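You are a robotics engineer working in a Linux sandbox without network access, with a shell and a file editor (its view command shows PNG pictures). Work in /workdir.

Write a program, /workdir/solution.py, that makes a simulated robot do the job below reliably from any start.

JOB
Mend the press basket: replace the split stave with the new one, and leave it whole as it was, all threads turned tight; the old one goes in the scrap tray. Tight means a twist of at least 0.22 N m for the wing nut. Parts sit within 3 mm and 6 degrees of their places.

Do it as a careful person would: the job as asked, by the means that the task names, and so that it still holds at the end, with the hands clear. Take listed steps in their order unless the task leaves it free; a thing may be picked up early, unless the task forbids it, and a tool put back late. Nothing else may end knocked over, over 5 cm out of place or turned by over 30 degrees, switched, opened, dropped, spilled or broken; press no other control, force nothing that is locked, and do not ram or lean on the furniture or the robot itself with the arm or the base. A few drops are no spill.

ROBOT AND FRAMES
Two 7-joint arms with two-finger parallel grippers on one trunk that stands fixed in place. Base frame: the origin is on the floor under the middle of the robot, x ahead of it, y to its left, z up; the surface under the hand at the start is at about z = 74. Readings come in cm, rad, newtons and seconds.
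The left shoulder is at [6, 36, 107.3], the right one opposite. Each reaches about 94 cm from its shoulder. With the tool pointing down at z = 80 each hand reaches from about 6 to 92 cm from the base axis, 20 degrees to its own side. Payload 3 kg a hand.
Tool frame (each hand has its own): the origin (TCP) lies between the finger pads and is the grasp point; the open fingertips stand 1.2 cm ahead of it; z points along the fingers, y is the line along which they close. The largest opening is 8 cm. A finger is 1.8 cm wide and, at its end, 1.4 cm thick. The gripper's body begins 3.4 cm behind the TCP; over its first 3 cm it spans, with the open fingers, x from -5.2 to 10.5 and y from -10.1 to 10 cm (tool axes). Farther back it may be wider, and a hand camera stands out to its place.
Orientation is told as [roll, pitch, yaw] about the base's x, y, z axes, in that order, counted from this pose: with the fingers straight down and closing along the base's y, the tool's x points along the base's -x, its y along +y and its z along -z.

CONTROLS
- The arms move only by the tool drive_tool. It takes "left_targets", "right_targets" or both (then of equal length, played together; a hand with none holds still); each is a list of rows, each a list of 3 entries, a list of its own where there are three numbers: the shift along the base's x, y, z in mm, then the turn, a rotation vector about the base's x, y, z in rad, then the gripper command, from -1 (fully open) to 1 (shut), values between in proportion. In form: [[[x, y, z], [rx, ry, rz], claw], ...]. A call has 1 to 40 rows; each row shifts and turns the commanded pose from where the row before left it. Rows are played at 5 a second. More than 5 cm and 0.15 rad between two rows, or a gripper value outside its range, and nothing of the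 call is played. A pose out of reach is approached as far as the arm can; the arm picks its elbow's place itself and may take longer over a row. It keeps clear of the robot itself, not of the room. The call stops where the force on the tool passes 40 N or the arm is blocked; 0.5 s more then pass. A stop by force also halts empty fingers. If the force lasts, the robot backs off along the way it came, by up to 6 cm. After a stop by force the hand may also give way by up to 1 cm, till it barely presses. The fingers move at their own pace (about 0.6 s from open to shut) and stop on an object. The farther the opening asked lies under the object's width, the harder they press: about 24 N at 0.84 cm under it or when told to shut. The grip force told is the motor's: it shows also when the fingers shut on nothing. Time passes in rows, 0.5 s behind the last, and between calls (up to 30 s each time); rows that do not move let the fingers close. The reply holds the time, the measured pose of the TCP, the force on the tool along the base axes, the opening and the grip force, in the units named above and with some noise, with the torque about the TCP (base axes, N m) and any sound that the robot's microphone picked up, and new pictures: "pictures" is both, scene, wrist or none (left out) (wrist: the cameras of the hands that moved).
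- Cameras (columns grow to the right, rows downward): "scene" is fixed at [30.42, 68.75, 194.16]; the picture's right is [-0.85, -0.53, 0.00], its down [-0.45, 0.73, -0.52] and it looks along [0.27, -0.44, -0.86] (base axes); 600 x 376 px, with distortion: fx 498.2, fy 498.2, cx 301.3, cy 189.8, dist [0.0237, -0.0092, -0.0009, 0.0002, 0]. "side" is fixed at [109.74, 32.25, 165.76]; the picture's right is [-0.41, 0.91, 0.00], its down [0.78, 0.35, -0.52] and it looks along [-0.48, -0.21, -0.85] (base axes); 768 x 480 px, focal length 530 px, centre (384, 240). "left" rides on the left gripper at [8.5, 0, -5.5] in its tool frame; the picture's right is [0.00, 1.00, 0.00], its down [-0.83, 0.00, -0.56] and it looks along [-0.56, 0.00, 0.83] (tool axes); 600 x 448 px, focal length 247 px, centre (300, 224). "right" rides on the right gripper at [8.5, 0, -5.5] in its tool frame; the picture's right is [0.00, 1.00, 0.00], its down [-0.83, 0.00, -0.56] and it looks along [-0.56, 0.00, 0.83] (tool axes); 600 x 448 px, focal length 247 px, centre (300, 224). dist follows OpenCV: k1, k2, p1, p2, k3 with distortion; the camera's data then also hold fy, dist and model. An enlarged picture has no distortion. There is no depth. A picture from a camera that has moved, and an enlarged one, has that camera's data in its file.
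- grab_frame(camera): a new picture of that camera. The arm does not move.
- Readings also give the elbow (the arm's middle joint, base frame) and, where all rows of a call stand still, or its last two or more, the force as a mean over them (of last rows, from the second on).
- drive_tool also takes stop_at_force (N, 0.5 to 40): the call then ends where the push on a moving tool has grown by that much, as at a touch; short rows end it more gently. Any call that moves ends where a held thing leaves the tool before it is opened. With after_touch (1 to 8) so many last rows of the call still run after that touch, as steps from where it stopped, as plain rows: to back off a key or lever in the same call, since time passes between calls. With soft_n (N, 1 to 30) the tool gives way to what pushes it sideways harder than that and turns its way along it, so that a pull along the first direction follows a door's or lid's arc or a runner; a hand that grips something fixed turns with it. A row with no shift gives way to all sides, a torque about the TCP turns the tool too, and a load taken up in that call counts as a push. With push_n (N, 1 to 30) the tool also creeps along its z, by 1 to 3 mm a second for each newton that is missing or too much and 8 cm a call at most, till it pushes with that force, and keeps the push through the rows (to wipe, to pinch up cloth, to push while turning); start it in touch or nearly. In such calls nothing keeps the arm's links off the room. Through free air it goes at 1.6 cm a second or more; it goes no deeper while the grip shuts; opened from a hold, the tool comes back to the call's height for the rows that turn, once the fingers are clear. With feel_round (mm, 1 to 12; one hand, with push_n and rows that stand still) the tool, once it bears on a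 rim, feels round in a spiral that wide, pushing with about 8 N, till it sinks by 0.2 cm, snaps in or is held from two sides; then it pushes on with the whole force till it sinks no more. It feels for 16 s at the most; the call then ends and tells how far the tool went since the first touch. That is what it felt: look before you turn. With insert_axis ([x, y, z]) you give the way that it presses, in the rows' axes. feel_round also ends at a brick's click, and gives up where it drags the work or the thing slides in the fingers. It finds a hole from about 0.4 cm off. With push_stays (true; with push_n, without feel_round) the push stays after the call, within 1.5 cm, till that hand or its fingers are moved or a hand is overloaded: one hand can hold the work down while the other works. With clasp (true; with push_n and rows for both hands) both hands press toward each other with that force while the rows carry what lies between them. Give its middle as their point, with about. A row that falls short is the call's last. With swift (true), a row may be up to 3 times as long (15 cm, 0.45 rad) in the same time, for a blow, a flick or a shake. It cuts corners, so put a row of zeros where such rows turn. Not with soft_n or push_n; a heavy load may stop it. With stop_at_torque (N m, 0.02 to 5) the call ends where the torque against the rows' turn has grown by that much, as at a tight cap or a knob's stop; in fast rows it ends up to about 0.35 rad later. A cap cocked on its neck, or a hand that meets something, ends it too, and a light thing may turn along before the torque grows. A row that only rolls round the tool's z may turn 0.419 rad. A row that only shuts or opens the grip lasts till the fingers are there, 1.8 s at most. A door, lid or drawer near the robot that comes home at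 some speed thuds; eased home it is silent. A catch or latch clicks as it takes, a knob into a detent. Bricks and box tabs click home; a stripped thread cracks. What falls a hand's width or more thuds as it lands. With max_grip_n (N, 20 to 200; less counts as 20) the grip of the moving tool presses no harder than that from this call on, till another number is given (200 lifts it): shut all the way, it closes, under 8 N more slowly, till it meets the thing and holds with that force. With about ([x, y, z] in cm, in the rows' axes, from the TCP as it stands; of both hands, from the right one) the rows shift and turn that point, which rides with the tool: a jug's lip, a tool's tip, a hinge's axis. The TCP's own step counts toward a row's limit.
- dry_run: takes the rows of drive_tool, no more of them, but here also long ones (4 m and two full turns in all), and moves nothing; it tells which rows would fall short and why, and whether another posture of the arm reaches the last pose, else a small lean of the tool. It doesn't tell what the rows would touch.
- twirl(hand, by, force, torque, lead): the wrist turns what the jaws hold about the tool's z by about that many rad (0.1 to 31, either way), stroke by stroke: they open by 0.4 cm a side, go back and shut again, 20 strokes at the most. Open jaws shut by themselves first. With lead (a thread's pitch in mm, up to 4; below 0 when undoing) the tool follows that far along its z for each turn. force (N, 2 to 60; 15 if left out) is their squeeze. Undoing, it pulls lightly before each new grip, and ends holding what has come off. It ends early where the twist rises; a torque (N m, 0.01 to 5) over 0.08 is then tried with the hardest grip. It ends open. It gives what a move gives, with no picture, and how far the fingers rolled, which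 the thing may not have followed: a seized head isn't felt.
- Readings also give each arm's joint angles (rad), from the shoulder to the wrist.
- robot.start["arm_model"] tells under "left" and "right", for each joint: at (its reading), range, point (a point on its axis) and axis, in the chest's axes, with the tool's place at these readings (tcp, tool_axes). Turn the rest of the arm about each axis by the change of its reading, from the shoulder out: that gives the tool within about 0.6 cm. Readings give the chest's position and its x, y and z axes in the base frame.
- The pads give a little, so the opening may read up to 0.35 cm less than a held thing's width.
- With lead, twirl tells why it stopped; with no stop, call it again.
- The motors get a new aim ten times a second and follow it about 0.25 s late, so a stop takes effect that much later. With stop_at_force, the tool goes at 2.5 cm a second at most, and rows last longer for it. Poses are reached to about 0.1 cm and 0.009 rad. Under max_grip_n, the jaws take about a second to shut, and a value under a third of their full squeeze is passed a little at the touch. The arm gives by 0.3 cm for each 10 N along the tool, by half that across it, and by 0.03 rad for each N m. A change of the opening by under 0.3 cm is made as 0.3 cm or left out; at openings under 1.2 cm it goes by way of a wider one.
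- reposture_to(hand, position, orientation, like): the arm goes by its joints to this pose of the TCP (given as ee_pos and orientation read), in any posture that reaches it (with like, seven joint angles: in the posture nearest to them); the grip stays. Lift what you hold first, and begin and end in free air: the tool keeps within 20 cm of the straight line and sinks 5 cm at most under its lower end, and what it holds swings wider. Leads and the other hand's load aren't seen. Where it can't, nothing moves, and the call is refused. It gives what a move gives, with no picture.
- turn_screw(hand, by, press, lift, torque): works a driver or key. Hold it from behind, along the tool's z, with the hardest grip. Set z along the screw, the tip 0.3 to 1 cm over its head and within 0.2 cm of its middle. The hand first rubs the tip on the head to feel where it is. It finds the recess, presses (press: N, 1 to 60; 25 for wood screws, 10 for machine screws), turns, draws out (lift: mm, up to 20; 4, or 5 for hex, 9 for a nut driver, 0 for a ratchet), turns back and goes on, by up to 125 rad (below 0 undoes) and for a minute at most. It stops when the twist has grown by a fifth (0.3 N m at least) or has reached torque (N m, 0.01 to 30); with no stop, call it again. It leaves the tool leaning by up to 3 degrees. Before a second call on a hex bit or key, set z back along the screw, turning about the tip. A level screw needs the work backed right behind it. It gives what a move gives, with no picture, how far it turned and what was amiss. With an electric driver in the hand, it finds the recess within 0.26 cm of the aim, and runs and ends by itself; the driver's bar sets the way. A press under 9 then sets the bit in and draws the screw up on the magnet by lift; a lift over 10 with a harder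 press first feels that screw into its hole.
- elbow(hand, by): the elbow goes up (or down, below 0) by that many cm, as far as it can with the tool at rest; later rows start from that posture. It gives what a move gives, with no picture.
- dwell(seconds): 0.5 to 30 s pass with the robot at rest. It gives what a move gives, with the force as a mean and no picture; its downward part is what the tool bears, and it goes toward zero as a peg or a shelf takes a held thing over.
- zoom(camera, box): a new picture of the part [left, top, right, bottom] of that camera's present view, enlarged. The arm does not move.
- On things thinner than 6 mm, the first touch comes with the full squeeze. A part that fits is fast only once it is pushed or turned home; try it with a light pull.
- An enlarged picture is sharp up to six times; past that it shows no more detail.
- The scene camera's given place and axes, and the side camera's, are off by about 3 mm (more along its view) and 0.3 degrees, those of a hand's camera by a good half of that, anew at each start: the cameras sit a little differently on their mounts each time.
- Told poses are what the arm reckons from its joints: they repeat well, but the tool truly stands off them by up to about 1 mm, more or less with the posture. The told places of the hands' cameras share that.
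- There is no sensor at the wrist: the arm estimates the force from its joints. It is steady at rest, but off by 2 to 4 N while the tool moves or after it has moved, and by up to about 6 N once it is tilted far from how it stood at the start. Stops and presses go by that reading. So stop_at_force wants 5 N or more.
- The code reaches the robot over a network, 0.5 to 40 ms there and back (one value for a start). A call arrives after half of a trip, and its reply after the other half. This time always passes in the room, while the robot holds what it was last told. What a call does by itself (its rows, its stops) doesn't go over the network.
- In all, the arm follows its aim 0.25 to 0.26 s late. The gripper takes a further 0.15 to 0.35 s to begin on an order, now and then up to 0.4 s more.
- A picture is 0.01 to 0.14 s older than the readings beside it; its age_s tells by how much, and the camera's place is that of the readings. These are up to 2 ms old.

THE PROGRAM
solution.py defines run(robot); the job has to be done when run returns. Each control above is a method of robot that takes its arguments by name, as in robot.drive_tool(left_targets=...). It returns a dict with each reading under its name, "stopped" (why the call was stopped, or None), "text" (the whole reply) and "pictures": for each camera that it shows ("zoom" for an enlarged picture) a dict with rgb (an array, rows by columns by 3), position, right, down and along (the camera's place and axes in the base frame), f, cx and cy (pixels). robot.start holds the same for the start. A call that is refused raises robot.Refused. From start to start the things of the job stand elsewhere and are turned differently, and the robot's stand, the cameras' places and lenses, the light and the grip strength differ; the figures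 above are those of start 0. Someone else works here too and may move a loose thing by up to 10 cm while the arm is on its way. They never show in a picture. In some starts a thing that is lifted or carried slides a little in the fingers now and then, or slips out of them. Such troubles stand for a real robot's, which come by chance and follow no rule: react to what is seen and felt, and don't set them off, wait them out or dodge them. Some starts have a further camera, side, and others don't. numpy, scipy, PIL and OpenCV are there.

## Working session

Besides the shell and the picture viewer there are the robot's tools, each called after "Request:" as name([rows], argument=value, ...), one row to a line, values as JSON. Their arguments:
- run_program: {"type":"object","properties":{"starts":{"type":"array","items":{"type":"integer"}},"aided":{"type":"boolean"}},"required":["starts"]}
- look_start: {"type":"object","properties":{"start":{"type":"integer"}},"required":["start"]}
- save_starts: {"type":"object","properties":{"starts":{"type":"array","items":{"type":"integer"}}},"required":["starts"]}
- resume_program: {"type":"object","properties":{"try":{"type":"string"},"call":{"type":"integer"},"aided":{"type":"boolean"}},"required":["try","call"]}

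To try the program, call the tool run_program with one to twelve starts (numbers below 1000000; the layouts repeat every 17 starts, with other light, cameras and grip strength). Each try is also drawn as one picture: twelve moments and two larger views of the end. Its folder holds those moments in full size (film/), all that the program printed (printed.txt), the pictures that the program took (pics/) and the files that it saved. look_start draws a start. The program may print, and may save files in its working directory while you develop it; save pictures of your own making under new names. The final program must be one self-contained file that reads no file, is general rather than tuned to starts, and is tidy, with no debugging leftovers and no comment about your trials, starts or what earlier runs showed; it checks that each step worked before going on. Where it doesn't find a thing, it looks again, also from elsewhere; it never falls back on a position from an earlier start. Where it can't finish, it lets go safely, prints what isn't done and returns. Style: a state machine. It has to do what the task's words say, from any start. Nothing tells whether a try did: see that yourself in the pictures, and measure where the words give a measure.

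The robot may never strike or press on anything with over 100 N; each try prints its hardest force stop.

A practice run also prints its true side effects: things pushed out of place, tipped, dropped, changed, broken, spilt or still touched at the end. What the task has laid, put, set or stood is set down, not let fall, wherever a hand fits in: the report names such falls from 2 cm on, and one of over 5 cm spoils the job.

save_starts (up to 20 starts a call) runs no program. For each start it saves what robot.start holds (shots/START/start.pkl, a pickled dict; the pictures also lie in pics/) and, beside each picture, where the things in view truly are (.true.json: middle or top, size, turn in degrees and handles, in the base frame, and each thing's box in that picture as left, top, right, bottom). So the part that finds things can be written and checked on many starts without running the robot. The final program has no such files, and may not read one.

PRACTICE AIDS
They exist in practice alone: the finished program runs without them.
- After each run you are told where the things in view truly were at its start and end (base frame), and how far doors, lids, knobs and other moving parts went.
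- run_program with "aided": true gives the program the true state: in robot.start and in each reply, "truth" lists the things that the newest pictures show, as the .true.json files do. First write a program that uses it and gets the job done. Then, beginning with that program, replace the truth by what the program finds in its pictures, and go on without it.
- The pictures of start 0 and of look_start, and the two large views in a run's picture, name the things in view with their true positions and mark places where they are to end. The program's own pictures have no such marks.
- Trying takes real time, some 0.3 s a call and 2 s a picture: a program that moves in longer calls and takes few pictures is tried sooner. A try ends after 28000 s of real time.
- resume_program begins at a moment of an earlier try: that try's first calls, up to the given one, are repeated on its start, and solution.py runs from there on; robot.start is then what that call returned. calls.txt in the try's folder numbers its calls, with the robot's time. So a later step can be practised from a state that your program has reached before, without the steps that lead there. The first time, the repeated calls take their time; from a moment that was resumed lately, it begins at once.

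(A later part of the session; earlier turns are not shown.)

```bash
cd /workdir && cat src/10_geometry.py src/30_parts.py src/50_arm.py
```

```text
import math
from collections import Counter, namedtuple
from contextlib import suppress
from functools import cached_property, lru_cache
from itertools import product, repeat

import cv2
import numpy as np
from scipy import ndimage
from scipy.spatial import ConvexHull
from scipy.spatial.transform import Rotation

# --------------------------------------------------------------------------------------
# Poses (cm, rad)
# --------------------------------------------------------------------------------------
PI = math.pi
X, Y, Z = np.eye(3)
TOOL_DOWN = np.diag([-1.0, 1.0, -1.0])


def turn(vector):
    return Rotation.from_rotvec(np.asarray(vector, float)).as_matrix()


def turn_vector(matrix):
    return Rotation.from_matrix(matrix).as_rotvec()


def wrap(angle, period=2 * PI):
    return (angle + period / 2) % period - period / 2


def flat(angle):
    return np.array([math.cos(angle), math.sin(angle), 0.0])


def bearing(vector):
    return math.atan2(vector[1], vector[0])


def length(vector):
    return float(np.linalg.norm(vector))


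def unit(vector):
    return vector / max(length(vector), 1e-9)


def pointing(yaw, pitch=0.0):
    """Tool axes with the fingers down; a positive pitch swings the camera to look down."""
    return turn(yaw * Z) @ turn(pitch * Y) @ TOOL_DOWN


class Pose:
    def __init__(self, p=(0, 0, 0), R=None):
        self.p = np.array(p, float)
        self.R = np.eye(3) if R is None else np.array(R, float)

    def __mul__(self, other):
        return Pose(self(other.p), self.R @ other.R)

    def __call__(self, points):
        return np.asarray(points, float) @ self.R.T + self.p

    def inverse(self):
        return Pose(-self.R.T @ self.p, self.R.T)

    def shifted(self, shift):
        return Pose(self.p + shift, self.R)

    def nudged(self, step):
        """Shifted along and turned about its own axes."""
        return self * Pose(step[:3], turn(step[3:]))

    @property
    def yaw(self):
        return bearing(self.R[:, 0])

    @property
    def tilt(self):
        return math.acos(float(np.clip(self.R[2, 2], -1, 1)))


def upright(p, yaw):
    return Pose(p, turn(yaw * Z))


def at_height(point, z):
    return np.array([point[0], point[1], z], float)


def slant(tool):
    """How far the fingers point away from straight down."""
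    return PI - tool.tilt


def rising(tool):
    """The steepest way up that slides a thing out from between the jaws."""
    return unit(Z - tool.R[2, 1] * tool.R[:, 1])


HALF_TURN = upright((0, 0, 0), PI)


# --------------------------------------------------------------------------------------
# The parts. Each has its origin under its middle; the basket's x runs through the two rods.
# --------------------------------------------------------------------------------------
ROD_OFFSET, ROD_TOP = 8.6, 12.8
STAVE_LENGTH, STAVE_WIDTH, STAVE_THICKNESS = 10.0, 2.7, 1.2
STAVE_CIRCLE, STAVE_SEAT, HOLDER_SEAT = 5.8, 1.0, 0.8
HOOP_SEAT, HOOP_HEIGHT, HOOP_WALL = 9.8, 1.6, 2.3
NUT_SEAT, NUT_PERCH, NUT_SPAN, NUT_HUB, THREAD_PITCH = 11.4, 12.15, 4.2, 1.8, 0.125
PAN_RADIUS = 10.6
FINGER_TIP = 1.2  # ahead of the TCP
TRAY_HALF, TRAY_FLOOR, TRAY_RIM = np.array([9.0, 6.0]), 0.4, 3.2

RODS_AT = [(side * ROD_OFFSET, 0) for side in (1, -1)]
SLOTS = [upright(STAVE_CIRCLE * flat(a) + STAVE_SEAT * Z, a + PI / 2) for a in (np.arange(10) + 0.5) * PI / 5]
WING = [(0.7, 0.2), (1.2, 0.3), (2.1, 1.2), (2.1, 2.1), (1.8, 2.4), (1.2, 2.3), (0.7, 1.2)]
STAVE_CORNERS = np.vstack([block(1.35, 0.6, 0.2, 9.8), block(1.15, 0.4, 0, 10)])

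NUT = solid_shape([cylinder(NUT_HUB / 2, 0, 1.2)]
                  + [np.array([[side * x, y, z] for x, z in WING for y in (-0.225, 0.225)]) for side in (1, -1)],
                  0.12, "brass", [circle(0.425, 1.2, 16)])
HOOP = solid_shape(ring([decagon(6.95, 0), decagon(6.95, 1.6), decagon(4.65, 1.6), decagon(4.65, 0)])
                   + [block(1.4, 1.1, 1.0, 1.6, (side * 8.3, 0)) for side in (1, -1)],
                   0.3, "red", [circle(0.61, 1.6, 16, at) for at in RODS_AT])
ROD_TIP = solid_shape([np.vstack([cylinder(0.4, NUT_SEAT, 12.65, 24), circle(0.3, ROD_TOP, 24)])], 0.06, "grey")
PAN = (solid_shape(ring([circle(10.6, 0, 36), circle(10.6, 2.2, 36), circle(10.3, 2.2, 36), circle(10.3, 0, 36)])
                   + ring([decagon(6.8, 0), decagon(6.8, 2.4), decagon(4.7, 2.4), decagon(4.7, 0)])
                   + [cylinder(10.35, 0, 1.0, 36)], 0.5, "red")
       + solid_shape([cylinder(0.4, 1.0, 10.3, 12, at) for at in RODS_AT], 1.0)
       + solid_shape([cylinder(0.82, 10.2, 10.8, 6, at) for at in RODS_AT]
                     + [np.vstack([cylinder(0.4, 10.7, 12.65, 12, at), circle(0.3, ROD_TOP, 12, at)])
                        for at in RODS_AT], 0.2, "grey"))
STAVE = solid_shape([STAVE_CORNERS], 0.4, "wood")
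OLD_STAVE = solid_shape([STAVE_CORNERS], 0.4, "weathered")
HOLDER = solid_shape([block(3.2, 2.55, -HOLDER_SEAT, 0), block(2.45, 1.35, -0.1, 1.6)], 0.3, "white")
TRAY = solid_shape([np.vstack([cylinder(1.1, 0, TRAY_RIM, 16, corner[:2])
                               for corner in rectangle(*(TRAY_HALF - 1.1), 0)])], 0.4, "grey")
TRAY_WALLS = solid_shape(ring([rectangle(*(TRAY_HALF - inset), z) for inset in (0, 0.5) for z in (0, TRAY_RIM)])
                         + [block(*TRAY_HALF, 0, TRAY_FLOOR)], 0.6)
HOOP_ON_BASKET = upright(HOOP_SEAT * Z, 0)


def on_rod(rod, height, yaw=0.0):
    return upright((*RODS_AT[rod], height), yaw)


def finger_shape(width):
    """What the hand hides from its own camera, in the tool's frame."""
    near, solids = width / 2, [block(3.0, 10, -5, -3.4, (-2.1, 0))]
    for side in (1, -1):
        solids.append(block(1.0, 0.8, -1.5, 1.4, (0, side * (near + 0.78))))
        solids.append(np.vstack([rectangle(1.0, 0.9, -1.0, (0, side * (near + 0.95))),
                                 rectangle(1.0, 1.1 + 0.04 * width, -3.6, (0, side * (1.7 + 0.52 * width)))]))
    return solid_shape(solids, 5.0)


@lru_cache(None)
def hand_shape(width):
    """The room that the hand takes up: body, fittings, camera, flange and fingers."""
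    camera = [(2, -8), (9.2, -4.2), (11.3, -6.8), (9, -9), (2, -11)]
    solids = [np.vstack([rectangle(2.2, 10.4, -3.3), rectangle(3.2, 10.4, -11)]), block(1.4, 1.9, -8.5, -4.2, (-4, 0)),
              np.array([[x, y, z] for x, z in camera for y in (-2, 2)]),
              cylinder(4.8, -24, -10.5, 8), block(2.2, 5, -16, -11, (0, 5))]
    for side in (1, -1):
        tip, root = (0, side * (width / 2 + 0.7)), (0, side * (width / 2 + 1.7))
        solids += [block(0.9, 0.7, -0.7, FINGER_TIP, tip),
                   np.vstack([rectangle(0.9, 0.7, -0.7, tip), rectangle(1.1, 0.9, -3.4, root)])]
    return solid_shape(solids, 0.8)


# --------------------------------------------------------------------------------------
# Ways to hold the parts, to set them down, and ways in which they may lie after a fall
# --------------------------------------------------------------------------------------
Grip = namedtuple("Grip", "tool width usual")  # the tool's pose in the part's frame
NUT_GRIP, HOOP_GRIP, STAVE_GRIP = 1.7, 1.45, 8.9  # the TCP's height over each part's foot
BY_HUB, BY_WINGS = 0.0, PI / 2  # the tool's yaw against the nut's
STEP = PI / 12


def grips_at(point, yaw, width, pitches=None):
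    """Grips that shut on the point across yaw: the usual ones from above, or the pitched ones."""
    return [Grip(Pose(point, pointing(yaw + half, pitch * STEP)), width, pitches is None)
            for half in (0, PI) for pitch in pitches or [0]]


def opening_for(width):
    return min(width + 2.2, 5.7)


NUT_GRIPS = (grips_at(NUT_GRIP * Z, BY_WINGS, NUT_SPAN)
             + [grip for yaw, width, skews, pitches in ((BY_HUB, NUT_HUB, (0, -0.3, 0.3, -0.55, 0.55), range(-3, 4)),
                                                        (BY_WINGS, NUT_SPAN, (0, -0.25, 0.25), range(24)))
                for skew in skews for grip in grips_at(NUT_GRIP * Z, yaw + skew, width, pitches)])
HOOP_GRIPS = [grip for pitches in (None, (-3, -2, 2, 3)) for yaw in np.array([0, 5, 1, 4, 6, 9]) * PI / 5
              for grip in grips_at(STAVE_CIRCLE * flat(yaw + PI / 2) + HOOP_GRIP * Z, yaw, HOOP_WALL, pitches)]
STAVE_GRIPS = (grips_at(STAVE_GRIP * Z, 0, STAVE_THICKNESS)
               + [grip for yaw, width in ((0, STAVE_THICKNESS), (PI / 2, STAVE_WIDTH))
                  for height, pitches in ((STAVE_GRIP, range(-6, 7)), (STAVE_LENGTH - STAVE_GRIP, range(6, 19)),
                                          (STAVE_LENGTH / 2, (*range(3, 10), *range(15, 22))))
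                  for grip in grips_at(height * Z, yaw, width, pitches)])

# A rest is (cost, turn from upright). A nut let go with a lean settles on its foot or falls off its wing tips.
ON_ITS_SIDE = [side * PI / 2 * axis for side in (1, -1) for axis in (X, Y)]
NUT_RESTS = [(0, 0 * X)] + [(cost, side * steps * STEP * X) for side in (1, -1)
                            for cost, steps in ((0.4, 1), (2, 2), (5, 6), (8, 8), (11, 10))]
HOOP_RESTS = [(0, 0 * X)]
NEW_RESTS = [(0, 0 * X), (1, PI * X)] + [(5, rotation) for rotation in ON_ITS_SIDE]
OLD_RESTS = [(5, 0 * X)] + [(0, rotation) for rotation in ON_ITS_SIDE]

NUT_FALLS = [k * STEP * X for k in (0, 6, 8, 12)]
HOOP_FALLS = [0 * X] + [lean * axis for lean in (0.3, 0.6, 0.9, 1.2) for axis in (X, Y)]
STAVE_FALLS = [0 * X] + [k * STEP * axis for k in range(1, 7) for axis in (X, Y)]
END_OVER_END = Pose(STAVE_LENGTH * Z, turn(PI * X))


# --------------------------------------------------------------------------------------
# Arms
# --------------------------------------------------------------------------------------
PLAY_IN_HAND = (0.3, 0.15, 0.3, 0.05, 0.15, 0.05)  # along and about the tool's axes
PECKS = [(0, 0), (0.14, 0), (-0.14, 0), (0, 0.14), (0, -0.14), (0.28, 0), (-0.28, 0)]


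class Trouble(Exception):
    """A step did not work out."""


class Link:
    """The robot, with its newest readings."""

    def __init__(self, robot):
        self.robot = robot
        self.readings = robot.start

    def call(self, control, **arguments):
        try:
            reply = getattr(self.robot, control)(**arguments)
        except self.robot.Refused as refusal:
            raise Trouble(f"{control} was refused: {refusal}") from refusal
        if "left_ee_pos" in reply:
            self.readings = reply
        return reply


class Arm:
    """One hand with its camera. Moves are collected as rows and then played."""
    UPPER_ARM, FOREARM, WRIST_HEIGHT, WRIST_OFFSET = 32.7, 39.2, 20.7, 8.8
    CAMERA = Pose((8.5, 0, -5.5), np.array([[0, -0.827, -0.562], [1, 0, 0], [0, -0.562, 0.827]]))
    FOCAL, PICTURE = 247.0, np.array([600, 448])

    def __init__(self, link, side):
        self.link, self.side = link, side
        start = link.robot.start
        model = start["arm_model"][side]
        self.shoulder = np.array(start["chest position"]) + np.array(model["point"][1]) @ np.array(start["chest axes"])
        self.roll_middle = -np.mean(model["range"][6]) * np.sign(np.dot(model["axis"][6], model["tool_axes"][2]))
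        self.home = {"position": self.read("ee_pos"), "orientation": self.read("orientation"),
                     "like": self.read("joint angles")}
        self.goal = self.pose
        self.claw = -1.0
        self.rows = []
        self.load = None          # the part in the fingers
        self.hold = None          # its pose in the tool's frame
        self.grip = None          # the way it was taken, with the width that the jaws found
        self.mount = np.zeros(6)  # how the camera sits, against its told place
        self.calibrated = False
        self.table_tone = np.zeros(3)

    # Readings and reach
    def read(self, name):
        return self.link.readings[f"{self.side}_{name}"]

    @property
    def pose(self):
        return Pose(self.read("ee_pos"), Rotation.from_euler("xyz", self.read("orientation")).as_matrix() @ TOOL_DOWN)

    @property
    def twist(self):
        return float(self.read("torque")[2])

    @property
    def width(self):
        return float(self.read("grip_width"))

    def heading(self, point):
        return bearing(point - self.shoulder)

    def wrist(self, pose):
        """Where the wrist would be at this pose, from the shoulder."""
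        axis = pose.R[:, 2]
        span = pose.p - self.WRIST_HEIGHT * axis - self.shoulder
        return span - self.WRIST_OFFSET * unit(span - (span @ axis) * axis)

    def spare_reach(self, pose):
        """How many cm the arm has left when the tool is at this pose."""
        return self.UPPER_ARM + self.FOREARM - length(self.wrist(pose))

    def forearm(self, pose):
        """The forearm's direction in the tool's frame, with the elbow up."""
        span = length(self.wrist(pose))
        along = unit(self.wrist(pose))
        cosine = min(1, (self.FOREARM ** 2 + span ** 2 - self.UPPER_ARM ** 2) / (2 * self.FOREARM * span))
        return (cosine * along - math.sqrt(1 - cosine ** 2) * unit(Z - along[2] * along)) @ pose.R

    def wrist_body(self, pose):
        """Points round which the wrist and the forearm's end are 6 cm thick."""
        wrist, forearm = self.shoulder + self.wrist(pose), pose.R @ self.forearm(pose)
        across = unit(np.cross(pose.R[:, 2], wrist - pose.p))
        return np.array([wrist + side * across - back * forearm for side in (-8, 0, 8) for back in (0, 10)])

    def wrist_turn(self, pose):
        """About how far the last joint would stand from the middle of its range, anticlockwise."""
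        x, y, _ = self.forearm(pose)
        return wrap(-math.atan2(y, -x) - self.roll_middle)

    def ease(self, pose):
        """The least of the margins, in about cm, that the arm has at this pose."""
        turn_range = 3.0 - 0.37 / max(length(self.forearm(pose)[:2]), 0.1)  # less sure where the wrist is straight
        return min(self.spare_reach(pose) - 0.5, length(self.wrist(pose)) - 23,
                   8 * (turn_range - abs(self.wrist_turn(pose))), 20 * (1.15 - slant(pose)))

    def facing(self, point, yaw, wrist_turn=0.0):
        """Fingers down at the point, with this yaw or its opposite, whichever suits the wrist."""
        poses = [Pose(point, pointing(yaw + half)) for half in (0, PI)]
        return min(poses, key=lambda pose: abs(self.wrist_turn(pose) - wrist_turn))

    def drawn_in(self, pose, spare=3.0):
        """The pose, brought nearer if it would leave the arm less reach than this."""
        for _ in range(4):
            pose = pose.shifted(min(0, self.spare_reach(pose) - spare) * flat(self.heading(pose.p)))
        return pose

    # Rows
    def step(self, shift=(0, 0, 0), rotation=(0, 0, 0), pace=4.0, turn_pace=0.14):
        shift, rotation = np.array(shift, float), np.array(rotation, float)
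        count = max(1, math.ceil(max(length(shift) / pace, length(rotation) / turn_pace) - 1e-9))
        self.rows += [[(10 * shift / count).tolist(), (rotation / count).tolist(), self.claw]] * count
        self.goal = Pose(self.goal.p + shift, turn(rotation) @ self.goal.R)
        return self

    def roll(self, angle, turn_pace=0.4):
        """Turns about the tool's axis, anticlockwise as seen from the wrist."""
        return self.step(rotation=-angle * self.goal.R[:, 2], turn_pace=turn_pace)

    def rest(self, rows=1):
        for _ in range(rows):
            self.step()
        return self

    def jaws(self, width):
        self.claw = float(np.clip(1 - width / 4, -1, 1))
        return self.rest()

    def move(self, pose, pace=4.0):
        """A line to the pose, as straight as the reach allows, turning the way round that the wrist allows."""
        start = self.goal
        swing = self.wrist_turn(pose) - self.wrist_turn(start) + wrap(self.heading(pose.p) - self.heading(start.p))
        x, y, z, w = Rotation.from_matrix(pose.R @ start.R.T).as_quat()
        swing += wrap(2 * math.atan2(z, w) - swing)
        lean = turn_vector(turn(-swing * Z) @ pose.R @ start.R.T)
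        count = math.ceil(max(length(pose.p - start.p) / pace, math.hypot(swing, length(lean)) / 0.135) - 1e-4)
        spare = min(1.5, self.spare_reach(start), self.spare_reach(pose))
        for share in np.linspace(0, 1, count + 1)[1:]:
            R = turn(share * swing * Z) @ turn(share * lean) @ start.R
            between = self.drawn_in(Pose(start.p + share * (pose.p - start.p), R), spare)
            self.step(between.p - self.goal.p, turn_vector(R @ self.goal.R.T), 4.9, 0.149)
        return self

    def play(self, **stops):
        """Plays the collected rows; tells whether one of the stops cut them short."""
        rows, self.rows = self.rows, []
        stopped, stretched = None, False
        while rows and not (stopped or stretched):
            reply = self.link.call("drive_tool", **{f"{self.side}_targets": rows[:40]}, **stops)
            stopped, stretched, rows = reply["stopped"], "out of reach" in reply["text"], rows[40:]
        miss = self.goal.inverse() * self.pose
        short = length(miss.p) > 1.0 or length(turn_vector(miss.R)) > 0.08
        if stopped or stretched or short:
            self.goal = self.pose
        slipped = "left the tool" in (stopped or "")
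        if self.load and (slipped or self.width < self.grip.width - 0.7):
            raise Trouble(f"the {self.part_with(astray=True).name} slipped out of the fingers")
        if stopped and (slipped or not stops):
            raise Trouble(f"the {self.side} arm was {stopped}")
        if short and not stopped:
            raise Trouble(f"the {self.side} arm fell short of its pose")
        return bool(stopped)

    # Skills
    def unwind(self, height):
        """If the shoulder has wound itself toward its ends, rises and swings back into the posture that it began in."""
        first, _, third = self.read("joint angles")[:3]
        if max(abs(first), abs(third)) > (2.3 if self.load else 1.5):
            self.move(self.drawn_in(Pose(at_height(self.goal.p, height), self.goal.R))).rest().play()
            with suppress(Trouble):
                self.link.call("reposture_to", hand=self.side, **self.home)
            self.goal = self.pose

    def travel(self, pose, height, route=None):
        """Goes up to the height, across by way of the poses that route(start, end) gives, and down to the pose."""
        if self.spare_reach(pose) < 0:
            raise Trouble(f"a pose is out of the {self.side} arm's reach")
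        self.unwind(height + 14)
        by = route(self.goal, pose) if route else []
        if length((pose.p - self.goal.p)[:2]) > 2.5 or max(slant(pose), slant(self.goal)) > 0.2:
            for stop in (self.goal, *by, pose):
                raised = Pose(at_height(stop.p, max(stop.p[2], height)), stop.R)
                self.move(self.drawn_in(raised, 1.0 if stop in by else 0.1))
        self.move(pose).rest().play()
        self.goal = self.pose

    def look(self, point=None, span=None):
        """A view from the hand; enlarged, if asked, to about span cm round the point."""
        tool = self.pose
        share = 1.0
        if span:
            seen = (tool * self.CAMERA).inverse()(point)
            share = float(np.clip(span * self.FOCAL / seen[2] / self.PICTURE[1], 1 / 6, 1))
        if share > 0.9:
            reply = self.link.call("grab_frame", camera=self.side)
        else:
            half = share * self.PICTURE / 2
            middle = np.clip(self.PICTURE / 2 + self.FOCAL * seen[:2] / seen[2], half, self.PICTURE - half)
            box = [round(edge) for edge in (*(middle - half), *(middle + half))]
            reply = self.link.call("zoom", camera=self.side, box=box)
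        blockers = [finger_shape(self.width).placed(tool)]
        if self.load:
            blockers.append(self.load.shape.placed(tool * self.hold))
        return View(next(iter(reply["pictures"].values())), self.mount, self.table_tone, blockers)

    def pinch(self, pose, width, what, opening=None, grazing=False):
        """Comes down on the pose with open jaws, if grazing by feel for the table, and shuts them on this width."""
        up = rising(pose)
        self.jaws(opening or opening_for(width)).move(pose.shifted(up * ((self.goal.p - pose.p) @ up))).play()
        if self.move(pose.shifted(0.3 * grazing * up), pace=0.5).play(stop_at_force=9):
            raise Trouble(f"the fingers met something on the way to the {what}")
        if grazing and self.step(-0.8 * Z, pace=0.1).play(stop_at_force=6):
            self.step(0.06 * Z)
        self.jaws(0).rest().play()
        if abs(self.width - width) > 0.45:
            raise Trouble(f"the fingers did not shut properly on the {what}")

    def carry(self, part, grip):
        self.load, self.hold, self.grip = part, self.pose.inverse() * part.pose, grip._replace(width=self.width)

    def part_with(self, astray=False):
        """Notes that the load is out of the fingers, and where it was last."""
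        part, self.load = self.load, None
        part.pose, part.astray = self.pose * self.hold, astray
        return part

    def check_hold(self, doubt=0.0):
        """Measures how the load sits in the fingers, heeding only a change over doubt; tells whether it could."""
        part, tool = self.load, self.pose
        view = self.look((tool * self.hold)(part.middle), part.span)
        view.blockers = view.blockers[:1]

        def refit(slide, reach):
            return fit_about(tool, [view], part.shape, tool.nudged(slide) * self.hold, PLAY_IN_HAND, reach)

        fit = refit(np.zeros(6), 0.5)
        if fit.support < 0.7:
            slides = [(x, 0, z, 0, swing, 0)
                      for x, z, swing in product((0, -0.5, 0.5), (0, 0.6), np.arange(-3, 4) * 0.2)]
            fit = max([fit] + [refit(slide, 0.6) for slide in slides], key=merit)
        if merit(fit) < 0.35:
            return False
        if length(fit.pose.p - tool(self.hold.p)) > doubt:
            self.hold = tool.inverse() * fit.pose
        return True

    def tool_for(self, pose):
        """The tool's pose that puts the load at this pose."""
        return pose * self.hold.inverse()

    def place_for(self, pose):
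        """This pose for the load or, if that is awkward, the same turned by half a turn."""
        return max((pose, pose * HALF_TURN), key=lambda place: min(self.ease(self.tool_for(place)), 2))

    def lower(self, pose, force=6, beyond=0.7):
        """Lowers the load to the pose until it bears; gives how much higher than that it stopped."""
        goal = self.tool_for(pose)
        self.move(Pose(at_height(goal.p, self.goal.p[2]), goal.R)).play()
        far_above = self.goal.p[2] > goal.p[2] + 1.2
        touched = far_above and self.move(goal.shifted(0.8 * Z), 0.5).play(stop_at_force=force + 2)
        touched = touched or self.move(goal.shifted(-beyond * Z), 0.2).play(stop_at_force=force)
        return self.pose.p[2] - goal.p[2] if touched else -beyond

    def insert(self, pose):
        """Lowers the load into a snug place, trying round it if it lands on the rim; tells whether it went in."""
        for x, y in PECKS:
            if abs(self.lower(pose.shifted(self.goal.R @ (x, y, 0)))) < 0.35:
                return True
            self.step(0.5 * Z).play()
        return False

    def release(self, rise=4.5):
        """Opens the jaws a little, if they are shut on something, and draws them up."""
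        if self.load:
            self.part_with()
        if self.claw == 1 and self.width > 0.2:
            self.jaws(min(8.0, self.width + 1.6))
        self.rest().step(rise * rising(self.goal), pace=1.5).play()
```

```bash
cd /workdir && cat src/60_bench.py src/70_scrap.py
```

```text
# --------------------------------------------------------------------------------------
# The bench: what is known to be where, and how to find it
# --------------------------------------------------------------------------------------
TOLD_LEVEL = 74.0
CLEAR = 16.5  # the TCP's height over the table at which the fingers pass over everything
ROUND_BASKET = 14.0  # the radius at which small things are carried round the basket, not over it
ON_TABLE = (1.0, 1.0, 0.08, 0.0, 0.0, 0.3)
Room = namedtuple("Room", "grid to_edge to_clutter in_clutter")


class Part:
    def __init__(self, name, shape, grips=(), rests=(), falls=(), body=None):
        self.name, self.shape, self.body = name, shape, body
        self.grips, self.falls = grips, falls
        self.rests = [(cost, shape.resting(rotation)) for cost, rotation in rests]
        self.pose = None
        self.astray = False  # it is not known to stand upright at its pose
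        self.misses = 0      # failed attempts in a row to pick it up
        low, high = shape.edges.point.min(0), shape.edges.point.max(0)
        self.middle = (low + high) / 2
        self.radius = float(np.linalg.norm(shape.edges.point[:, :2], axis=1).max())
        self.span = length(high - low) + 2.5
        self.tall = high[2] > 5

    @property
    def centre(self):
        return self.pose(self.middle)

    def solid(self):
        return (self.body or self.shape).placed(self.pose)


class Bench:
    def __init__(self, robot):
        link = Link(robot)
        self.arms = [Arm(link, "left"), Arm(link, "right")]
        self.arm = None
        self.level = TOLD_LEVEL
        self.basket = Part("basket", PAN)
        self.tray = Part("scrap tray", TRAY, body=TRAY_WALLS)
        self.holder = Part("new stave", STAVE + HOLDER, body=HOLDER)
        self.hoop = Part("hoop", HOOP, HOOP_GRIPS, HOOP_RESTS, HOOP_FALLS)
        self.nuts = [Part("wing nut", NUT, NUT_GRIPS, NUT_RESTS, NUT_FALLS) for _ in RODS_AT]
        self.staves = [Part("stave", STAVE) for _ in SLOTS]
        self.old = Part("split stave", OLD_STAVE, STAVE_GRIPS, OLD_RESTS, STAVE_FALLS)
        self.new = Part("new stave", STAVE, STAVE_GRIPS, NEW_RESTS, STAVE_FALLS)
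        self.mounted = {}  # the parts on the basket, with their poses in its frame
        self.first_survey = None
        self.room = None
        self.hoop_spot = None  # kept free until the hoop comes off
        self.taken_spots = []  # where a part could not be set down
        self.mount(self.hoop, HOOP_ON_BASKET)
        for rod, nut in enumerate(self.nuts):
            self.mount(nut, on_rod(rod, NUT_SEAT))
        for stave, slot in zip(self.staves, SLOTS):
            self.mount(stave, slot)

    def mount(self, part, pose):
        self.mounted[part] = pose
        self.basket.shape = self.basket_without()

    def unmount(self, part):
        del self.mounted[part]
        self.basket.shape = self.basket_without()

    def basket_without(self, *left_out):
        return sum((part.shape.placed(pose) for part, pose in self.mounted.items() if part not in left_out), PAN)

    def things(self, but=None):
        """The parts that are on the table by themselves."""
        parts = (self.basket, self.tray, self.holder, self.hoop, *self.nuts, self.old, self.new)
        return [part for part in parts if part.pose and part not in self.mounted and part is not but]

    # Hands
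    def take_hand(self, *points):
        """Puts the hand to work that reaches these points best."""
        def ease(arm):
            spare = min(arm.spare_reach(Pose(point, TOOL_DOWN)) for point in points)
            return min(spare, 4) + 0.5 * (arm is self.arm)
        return self.put_to_work(max(self.arms, key=ease))

    def put_to_work(self, arm):
        if arm is not self.arm:
            for other in self.arms:
                if other is not arm:
                    self.withdraw(other)
            self.arm = arm
        if not arm.calibrated:
            self.calibrate()
        return arm

    def withdraw(self, arm):
        heading = math.copysign(0.8, arm.shoulder[1])
        aside = at_height(arm.shoulder + 31 * flat(heading), self.level + 38)
        arm.travel(Pose(aside, pointing(heading)), self.level + CLEAR + 8)

    def way_round(self, start, end):
        """Poses on a way that leaves and enters the basket radially, and passes it on the robot's side."""
        centre = at_height(self.basket.pose.p, 0)
        ends = [at_height(pose.p, 0) - centre for pose in (start, end)]
        first, last = (bearing(offset) % (2 * PI) for offset in ends)
        if abs(first - last) < 0.15:
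            return []
        way = [offset * max(1, ROUND_BASKET / length(offset)) for offset in ends]
        if np.linalg.norm(np.linspace(*way, 30), axis=1).min() < ROUND_BASKET - 1:
            way[1:1] = [ROUND_BASKET * flat(a) for a in np.linspace(first, last, 2 + int(abs(first - last) / 0.6))]
        return [Pose(centre + point, end.R if i else start.R) for i, point in enumerate(way)]

    def go(self, pose):
        arm = self.arm
        height = self.level + CLEAR + 6 * math.sin(max(slant(pose), slant(arm.goal)))
        if arm.load and not arm.grip.usual:
            height += arm.load.span - 5
        arm.travel(pose, height, None if arm.load in (None, self.hoop) else self.way_round)

    # Things that stand
    def survey_views(self, ahead):
        """One view of the whole table from each hand."""
        views = {}
        for arm in sorted(self.arms, key=lambda arm: arm is not self.arm):
            vantage = Pose((ahead, math.copysign(24, arm.shoulder[1]), TOLD_LEVEL + 42), pointing(0, 0.1))
            arm.jaws(8).travel(vantage, self.level + CLEAR + 8)
            view = views[arm] = arm.look()
            tones, shown = view.spread(tone_of(view.image), level_grid((68, 10), 45, 1.0, self.level)[33:58])
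            view.table_tone = arm.table_tone = np.median(tones[shown], 0)
        self.arm = None
        return [views[arm] for arm in self.arms]

    def pick_out(self, part, views, centre, radius, slack=UPRIGHT):
        """Looks for a standing part round centre in the views; tells whether it is there."""
        fit = fit_standing(views, part.shape, centre, radius, slack)
        if fit.support < 0.5:
            return False
        turned_round = part.pose and abs(wrap(fit.pose.yaw - part.pose.yaw)) > PI / 2
        part.pose = fit.pose * HALF_TURN if turned_round else fit.pose
        return True

    def search_standing(self, part):
        """Looks for the basket or the tray, which is not where it was, from above and from both sides."""
        arm, last = self.arm, part.pose.p
        views = []
        for aside in (0, 14, -14):
            heading = arm.heading(last)
            above = last + aside * flat(heading + PI / 2) - 8 * flat(heading)
            self.go(arm.drawn_in(Pose(at_height(above, self.level + 34), pointing(heading))))
            views.append(arm.look())
            if self.pick_out(part, views[-2:], last, 18 + 8 * len(views)):
                return
        raise Trouble(f"the {part.name} is not to be seen")

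    def sight(self, part, vantage):
        """Measures the basket or the tray from vantage(its pose), following it if it has moved; gives the view."""
        for _ in range(4):
            self.go(vantage(part.pose))
            view = self.arm.look(part.centre, part.span)
            fit = improved(fit_shape([view], part.shape, part.pose, ON_TABLE, 0.8), [view], part.shape, ON_TABLE, 0.8)
            if fit.support < 0.45:
                self.search_standing(part)
                continue
            change = part.pose.inverse() * fit.pose
            part.pose = fit_shape([view], part.shape, fit.pose, ON_TABLE, 0.3).pose
            if length(change.p) < 1.0 and abs(change.yaw) < 0.2:
                return view
        raise Trouble(f"the {part.name} could not be measured")

    def overview(self, place):
        return self.arm.drawn_in(Pose(at_height(place.p, self.level + 21), pointing(self.arm.heading(place.p))))

    def turned_views(self, point, span):
        """Two more views of the point, with the hand turned to either side."""
        arm, views = self.arm, []
        for angle in np.array([-1.3, 2.3]) * (1 if arm.roll_middle < 0 else -1):
            arm.roll(angle).rest(2).play()
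            views.append(arm.look(point, span))
        return views

    def feel_level(self):
        """Finds the table's level by a light touch on the hoop: a camera cannot tell how high it sits on the hand."""
        arm, basket = self.arm, self.basket
        tops = basket.pose([(0, side * STAVE_CIRCLE, HOOP_SEAT + HOOP_HEIGHT) for side in (1, -1)])
        top = min(tops, key=lambda point: length(point - arm.shoulder))
        touch = arm.facing(top + FINGER_TIP * Z, basket.pose.yaw)
        arm.jaws(0)
        self.go(touch.shifted(2 * Z))
        felt = arm.move(touch.shifted(-1.2 * Z), 0.2).play(stop_at_force=7)
        error = arm.pose.p[2] - touch.p[2]
        arm.step(3 * Z).jaws(8).play()
        return basket.pose.p[2] + (error if felt and abs(error) < 1 else 0)

    def calibrate(self):
        """Finds how the camera sits on the working hand, from three views of the basket on the table's level."""
        arm, basket = self.arm, self.basket
        views = [self.sight(basket, self.overview)] + self.turned_views(basket.centre, basket.span)
        fit = fit_shape(views, basket.shape, basket.pose, (1.0, 1.0, 0.2, 0, 0, 0.1), 0.6,
                        mount_slack=(0.2, 0.2, 0.2, 0.004, 0.004, 0.004))
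        if fit.support < 0.5:
            raise Trouble("the views of the basket do not agree")
        basket.pose = fit.pose
        if not any(other.calibrated for other in self.arms):
            level = self.feel_level()
            for part in self.things(but=basket):
                part.pose = part.pose.shifted((level - self.level) * Z)
            self.level = level
        lift = (self.level - fit.pose.p[2]) * Z
        basket.pose = fit.pose.shifted(lift)
        arm.mount, arm.calibrated = fit.mount + np.append(lift @ views[0].eye.R, np.zeros(3)), True

    def measure_on_basket(self, part, view, tries, slack, reach=0.5):
        """Fits a mounted part by itself, starting from poses in the basket's frame."""
        basket = self.basket.pose
        others = [self.basket_without(part).placed(basket)]
        fit = best_fit([view], part.shape, [basket * pose for pose in tries], slack, reach, others)
        part.pose = fit.pose
        return fit._replace(pose=basket.inverse() * fit.pose)

    def measure_stave(self, stave, view):
        """How well the view shows a stave in its pocket, and how far its top leans from its place."""
        slot = self.mounted[stave]
        tries = [slot.nudged((0, 0, 0, lean, 0, 0)) for lean in (0, -0.11, 0.11)]
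        fit = self.measure_on_basket(stave, view, tries, (0.03, 0.03, 0.03, 0.05, 0.02, 0.02))
        return fit.support, length(fit.pose(STAVE_LENGTH * Z) - slot(STAVE_LENGTH * Z))

    # Things that have fallen or have been moved
    def leads(self, part, views, centre, radius):
        """Poses round centre in which the views may show a loose part; the likeliest come first."""
        alike = [other.shape.placed(self.basket.pose * pose)
                 for other, pose in self.mounted.items() if other.shape is part.shape]
        alike += [other.solid() for other in self.things(but=part) if other.shape is part.shape]
        for view in views:
            view.block(alike)
        levels = [(part.falls, at_height(centre, self.level), radius)]
        if length((centre - self.basket.pose.p)[:2]) < radius + PAN_RADIUS:
            levels.append((part.falls[:2], self.basket.pose(NUT_SEAT * Z), PAN_RADIUS))
        fits = []
        for scan in (scan_colours, scan_edges):
            found = [lead for level in levels for lead in likely_poses(scan, views, part.shape, *level)]
            for _, pose in sorted(found, key=lambda lead: -lead[0])[:6]:
                fits.append(fit_about(Pose(pose(part.middle)), views, part.shape, pose, FREE, 1.0))
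        return [fit.pose for fit in sorted(fits, key=merit, reverse=True)]

    def inspect(self, part, centre, radius, tries):
        """Looks at a spot from three sides; tells whether the loose part is there."""
        arm = self.take_hand(at_height(centre, self.level + 21))
        self.go(self.overview(Pose(centre)))
        span = part.span + 2 * radius
        views = [arm.look(centre, span)] + self.turned_views(centre, span)
        tries = tries + self.leads(part, views, centre, radius)[:8]
        fit = fit_any_way(views, part.shape, tries, [other.solid() for other in self.things(but=part)])
        sunk = self.level - fit.pose(part.shape.edges.point)[:, 2].min()
        if merit(fit) < 0.58 or sunk > 0.5:
            return False
        part.pose = fit.pose.shifted(sunk * Z) if sunk > -0.3 else fit.pose
        return True

    def search_loose(self, part):
        """Finds a loose part, however it lies, by what has changed on the table since the start."""
        last = part.pose
        ahead, earlier = self.first_survey
        views = self.survey_views(ahead)
        for view, before in zip(views, earlier):
            view.compare_with(before)
        leads = self.leads(part, views, last.p, 45 if part.misses else 28)
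        spots = []
        while leads and len(spots) < 3:
            centre = leads[0](part.middle)
            near = [pose for pose in leads if length((pose(part.middle) - centre)[:2]) < 5]
            leads = [pose for pose in leads if pose not in near]
            spots.append((centre, 5, near[:6]))
        straight_down = [last.shifted(-fall * Z) for fall in np.arange(0, last.p[2] - self.level + 1, 1.5)]
        spots.insert(1, (at_height(last(part.middle), self.level + 5), 12, straight_down))
        if not any(self.inspect(part, *spot) for spot in spots):
            raise Trouble(f"the {part.name} is not to be seen")
        if part.tall:  # A stave's foot is its lower end or, when it lies, the end it toppled over.
            foot, top = (end[2] * 3 + length((end - last.p)[:2]) for end in part.pose([0 * Z, STAVE_LENGTH * Z]))
            part.pose = part.pose * END_OVER_END if top < foot else part.pose
        if part.pose.R[:, 0] @ last.R[:, 0] < 0:
            part.pose = part.pose * HALF_TURN

    # Room on the table
    def map_table(self, views):
        """Notes how far each spot of the table is from its edge and from the things that are no part of the job."""
        grid = level_grid((62, 0), 85, 1.0, self.level)
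        bare = cv2.blur(colour_from_above(views, grid, "table", np.max), (3, 3)) > 0.55
        labels, _ = ndimage.label(ndimage.binary_opening(bare, iterations=2))
        bare = labels == 1 + np.bincount(labels.ravel(), minlength=2)[1:].argmax()
        if not bare.any():
            raise Trouble("the table is not to be seen")
        top = cv2.fillConvexPoly(np.zeros(bare.shape, np.uint8), cv2.convexHull(cv2.findNonZero(np.uint8(bare))), 1) > 0
        for part in self.things():
            bare |= part.shape.distance(part.pose.inverse()(grid + 0.5 * Z)) < 3
        clutter = ndimage.binary_opening(top & ~bare, np.ones((3, 3)))
        self.room = Room(grid, *map(ndimage.distance_transform_edt, (top, ~clutter, clutter)))
        over_basket = Pose(self.basket.pose(HOOP_SEAT * Z), TOOL_DOWN)
        arms = [arm for arm in self.arms if arm.spare_reach(over_basket) > 0] or self.arms
        self.hoop_spot = max((self.best_spot(self.hoop, [arm]) for arm in arms), key=lambda option: option[0])[1]

    def cells(self, points):
        """Where the points lie in the room's maps."""
        return tuple(np.clip(np.rint(points - self.room.grid[0, 0])[:, :2].astype(int), 0, len(self.room.grid) - 1).T)

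    def best_spot(self, part, arms):
        """The spot near the basket, in reach of these arms, with most room for the part and the hand: (score, spot)."""
        grid, to_edge, to_clutter, _ = self.room

        def distance(point):
            return np.linalg.norm((grid - point)[..., :2], axis=2)

        radius = STAVE_LENGTH / 2 if part.tall else part.radius
        others = [(other.centre, other.radius, 12 if other.tall else 6) for other in self.things(but=part)]
        others += [(spot, 3, 6) for spot in self.taken_spots]
        if part is not self.hoop and self.hoop in self.mounted:
            others.append((self.hoop_spot.p, self.hoop.radius, 6))
        gaps = [(to_edge - radius, 9), (to_clutter - radius, 10)]
        gaps += [(distance(centre) - size - radius, wanted) for centre, size, wanted in others]
        for arm in arms:
            gaps += [(distance(arm.shoulder) - 32, 8), (79 - distance(arm.shoulder), 8)]
        score = -distance(self.basket.pose.p) - 0.3 * distance(arms[0].pose.p)
        for gap, wanted in gaps:
            score -= np.where(gap < 2, np.inf, 150 * np.minimum(gap / wanted - 1, 0) ** 2)
        best = np.unravel_index(np.argmax(score), score.shape)
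        return score[best], Pose(at_height(grid[best], self.level))

    def free_spot(self, part, for_both):
        for arms in (self.arms if for_both else [self.arm], [self.arm]):
            score, spot = self.best_spot(part, arms)
            if np.isfinite(score):
                return spot
        self.taken_spots.clear()
        raise Trouble(f"there is no room on the table for the {part.name}")

    def headroom(self, points):
        """How far the points are over the table and the clutter, which is taken to rise steeply from its outline."""
        return points[:, 2] - self.level - 2 * self.room.in_clutter[self.cells(points)]

    def clearance(self, arm, tool, opening, solids):
        """How far the hand at this pose stays from the table, the clutter and the solids."""
        hand = hand_shape(round(opening, 1)).placed(tool)
        points, wrist = hand.edges.point, arm.wrist_body(tool)
        gaps = [self.headroom(points).min(), self.headroom(wrist).min() - 6]
        for solid in solids:
            if min(gaps) > 0 and np.linalg.norm(solid.edges.point - tool.p, axis=1).min() < 36:
                gaps += [solid.distance(points).min(), hand.distance(solid.edges.point).min(),
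                         solid.distance(wrist).min() - 6]
        return min(gaps)


# --------------------------------------------------------------------------------------
# Laying a stave down: its foot is stood on the tray, and it then tips over between the pads
# --------------------------------------------------------------------------------------
TIPPING = [(0.7, 0.7), (0.85, 0.7), (1.0, 0.6), (1.15, 0.5), (1.3, 0.4), (1.45, 0.3)]  # stave's lean, tool's pitch
CAMERA_SIDES = [(Pose(), 6.0), (HALF_TURN, 1.8)]  # the camera swings up or down, and the margin that this leaves
FINGER_TIPS = rectangle(0.9, 3.2, 0.0)


def tipping_path(hold, middle, yaw):
    """Tool poses that leave the held stave lying with its middle at this point, its top toward yaw."""
    if hold.R[0, 0] > 0:
        hold = hold * HALF_TURN
    lean_in_hand = math.atan2(-hold.R[0, 2], -hold.R[2, 2])
    first = max(TIPPING[0][0], lean_in_hand)
    stages = [(first, first - lean_in_hand)] + [(a, b) for a, b in TIPPING if a > first and a - b > lean_in_hand]
    pivot = middle - (STAVE_LENGTH / 2 - 0.3) * flat(yaw)
    path = []
    for lean, pitch in stages:
        corners = (Pose(R=pointing(yaw, lean - lean_in_hand)) * hold)(STAVE_CORNERS)
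        foot = corners[STAVE_CORNERS[:, 2] < 1]
        low = foot[foot[:, 2] < foot[:, 2].min() + 0.3].mean(0)
        path.append(Pose(pivot - at_height(low, corners[:, 2].min()), pointing(yaw, pitch)))
    return path


def plan_laying(bench, arm, hold):
    """The way of laying the stave in the tray that leaves the most margin: (margin, path, its end pose)."""
    tray, level = bench.tray.pose, bench.level
    to_tray = tray.inverse()
    posts = [(bench.basket.pose.p, PAN_RADIUS, ROD_TOP), (bench.new.centre, 3.0, 11.0)]
    hand = hand_shape(3.0).edges.point[::3]
    plans = []
    for (roll, cap), yaw in product(CAMERA_SIDES, tray.yaw + np.arange(24) * STEP):
        for x, y in product((0, -1.5, 1.5, -3, 3), repeat=2):
            middle = tray((x, y, TRAY_FLOOR))
            path = [pose * roll for pose in tipping_path(roll * hold, middle, yaw)]
            lying = upright(middle, yaw) * OLD_STAVE.resting(PI / 2 * Y)
            standing = (path[0] * hold)(STAVE_CORNERS)
            footprint = np.vstack([standing[STAVE_CORNERS[:, 2] < 1], lying(STAVE_CORNERS), path[-1](FINGER_TIPS)])
            inside = (TRAY_HALF - 0.7 - abs(to_tray(footprint))[:, :2]).min()
            if inside < 0:
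                continue
            body = np.vstack([pose(hand) for pose in (path[0], path[-1])])
            over = body[:, 2] - level
            clear = min(np.maximum(np.linalg.norm((body - at)[:, :2], axis=1) - radius, over - height).min()
                        for at, radius, height in posts)
            ease = min(arm.ease(pose) for pose in (path[0], path[-1], path[0].shifted(12 * Z)))
            clutter = np.maximum(bench.room.to_clutter[bench.cells(body)], bench.headroom(body) / 2 - 2).min()
            margins = [2 * inside, clear - 1.5, max(clutter, 0.1), ease, cap]
            plans.append((min(margins) + 0.05 * np.minimum(margins, 6).sum(), path, lying))
    return max(plans, key=lambda plan: plan[0], default=(-1, None, None))
```

```bash
cd /workdir; ls dev
```

```text
base.py
build.sh
col.py
conv.py
d1.py
d2.py
devlog.py
dims.py
e1.py
e2.py
e3.py
e4.py
e5.py
e6.py
e7.py
e8.py
e9.py
ed.py
endpics.py
fake.py
fk.sh
glare.py
gutter.py
h1.py
h_flip.py
hold2.py
hv.py
inject.py
lg.sh
lib.py
m1.png
m2.png
mont.py
p1.py
pick.py
plan.py
ptile.py
pulls.py
rect.py
room.py
st.py
summ.py
surv.py
t.png
t17.py
t2.png
t41.py
t43.py
t_cal.py
tile.py
tq.py
v1.py
v2.py
v3.py
```

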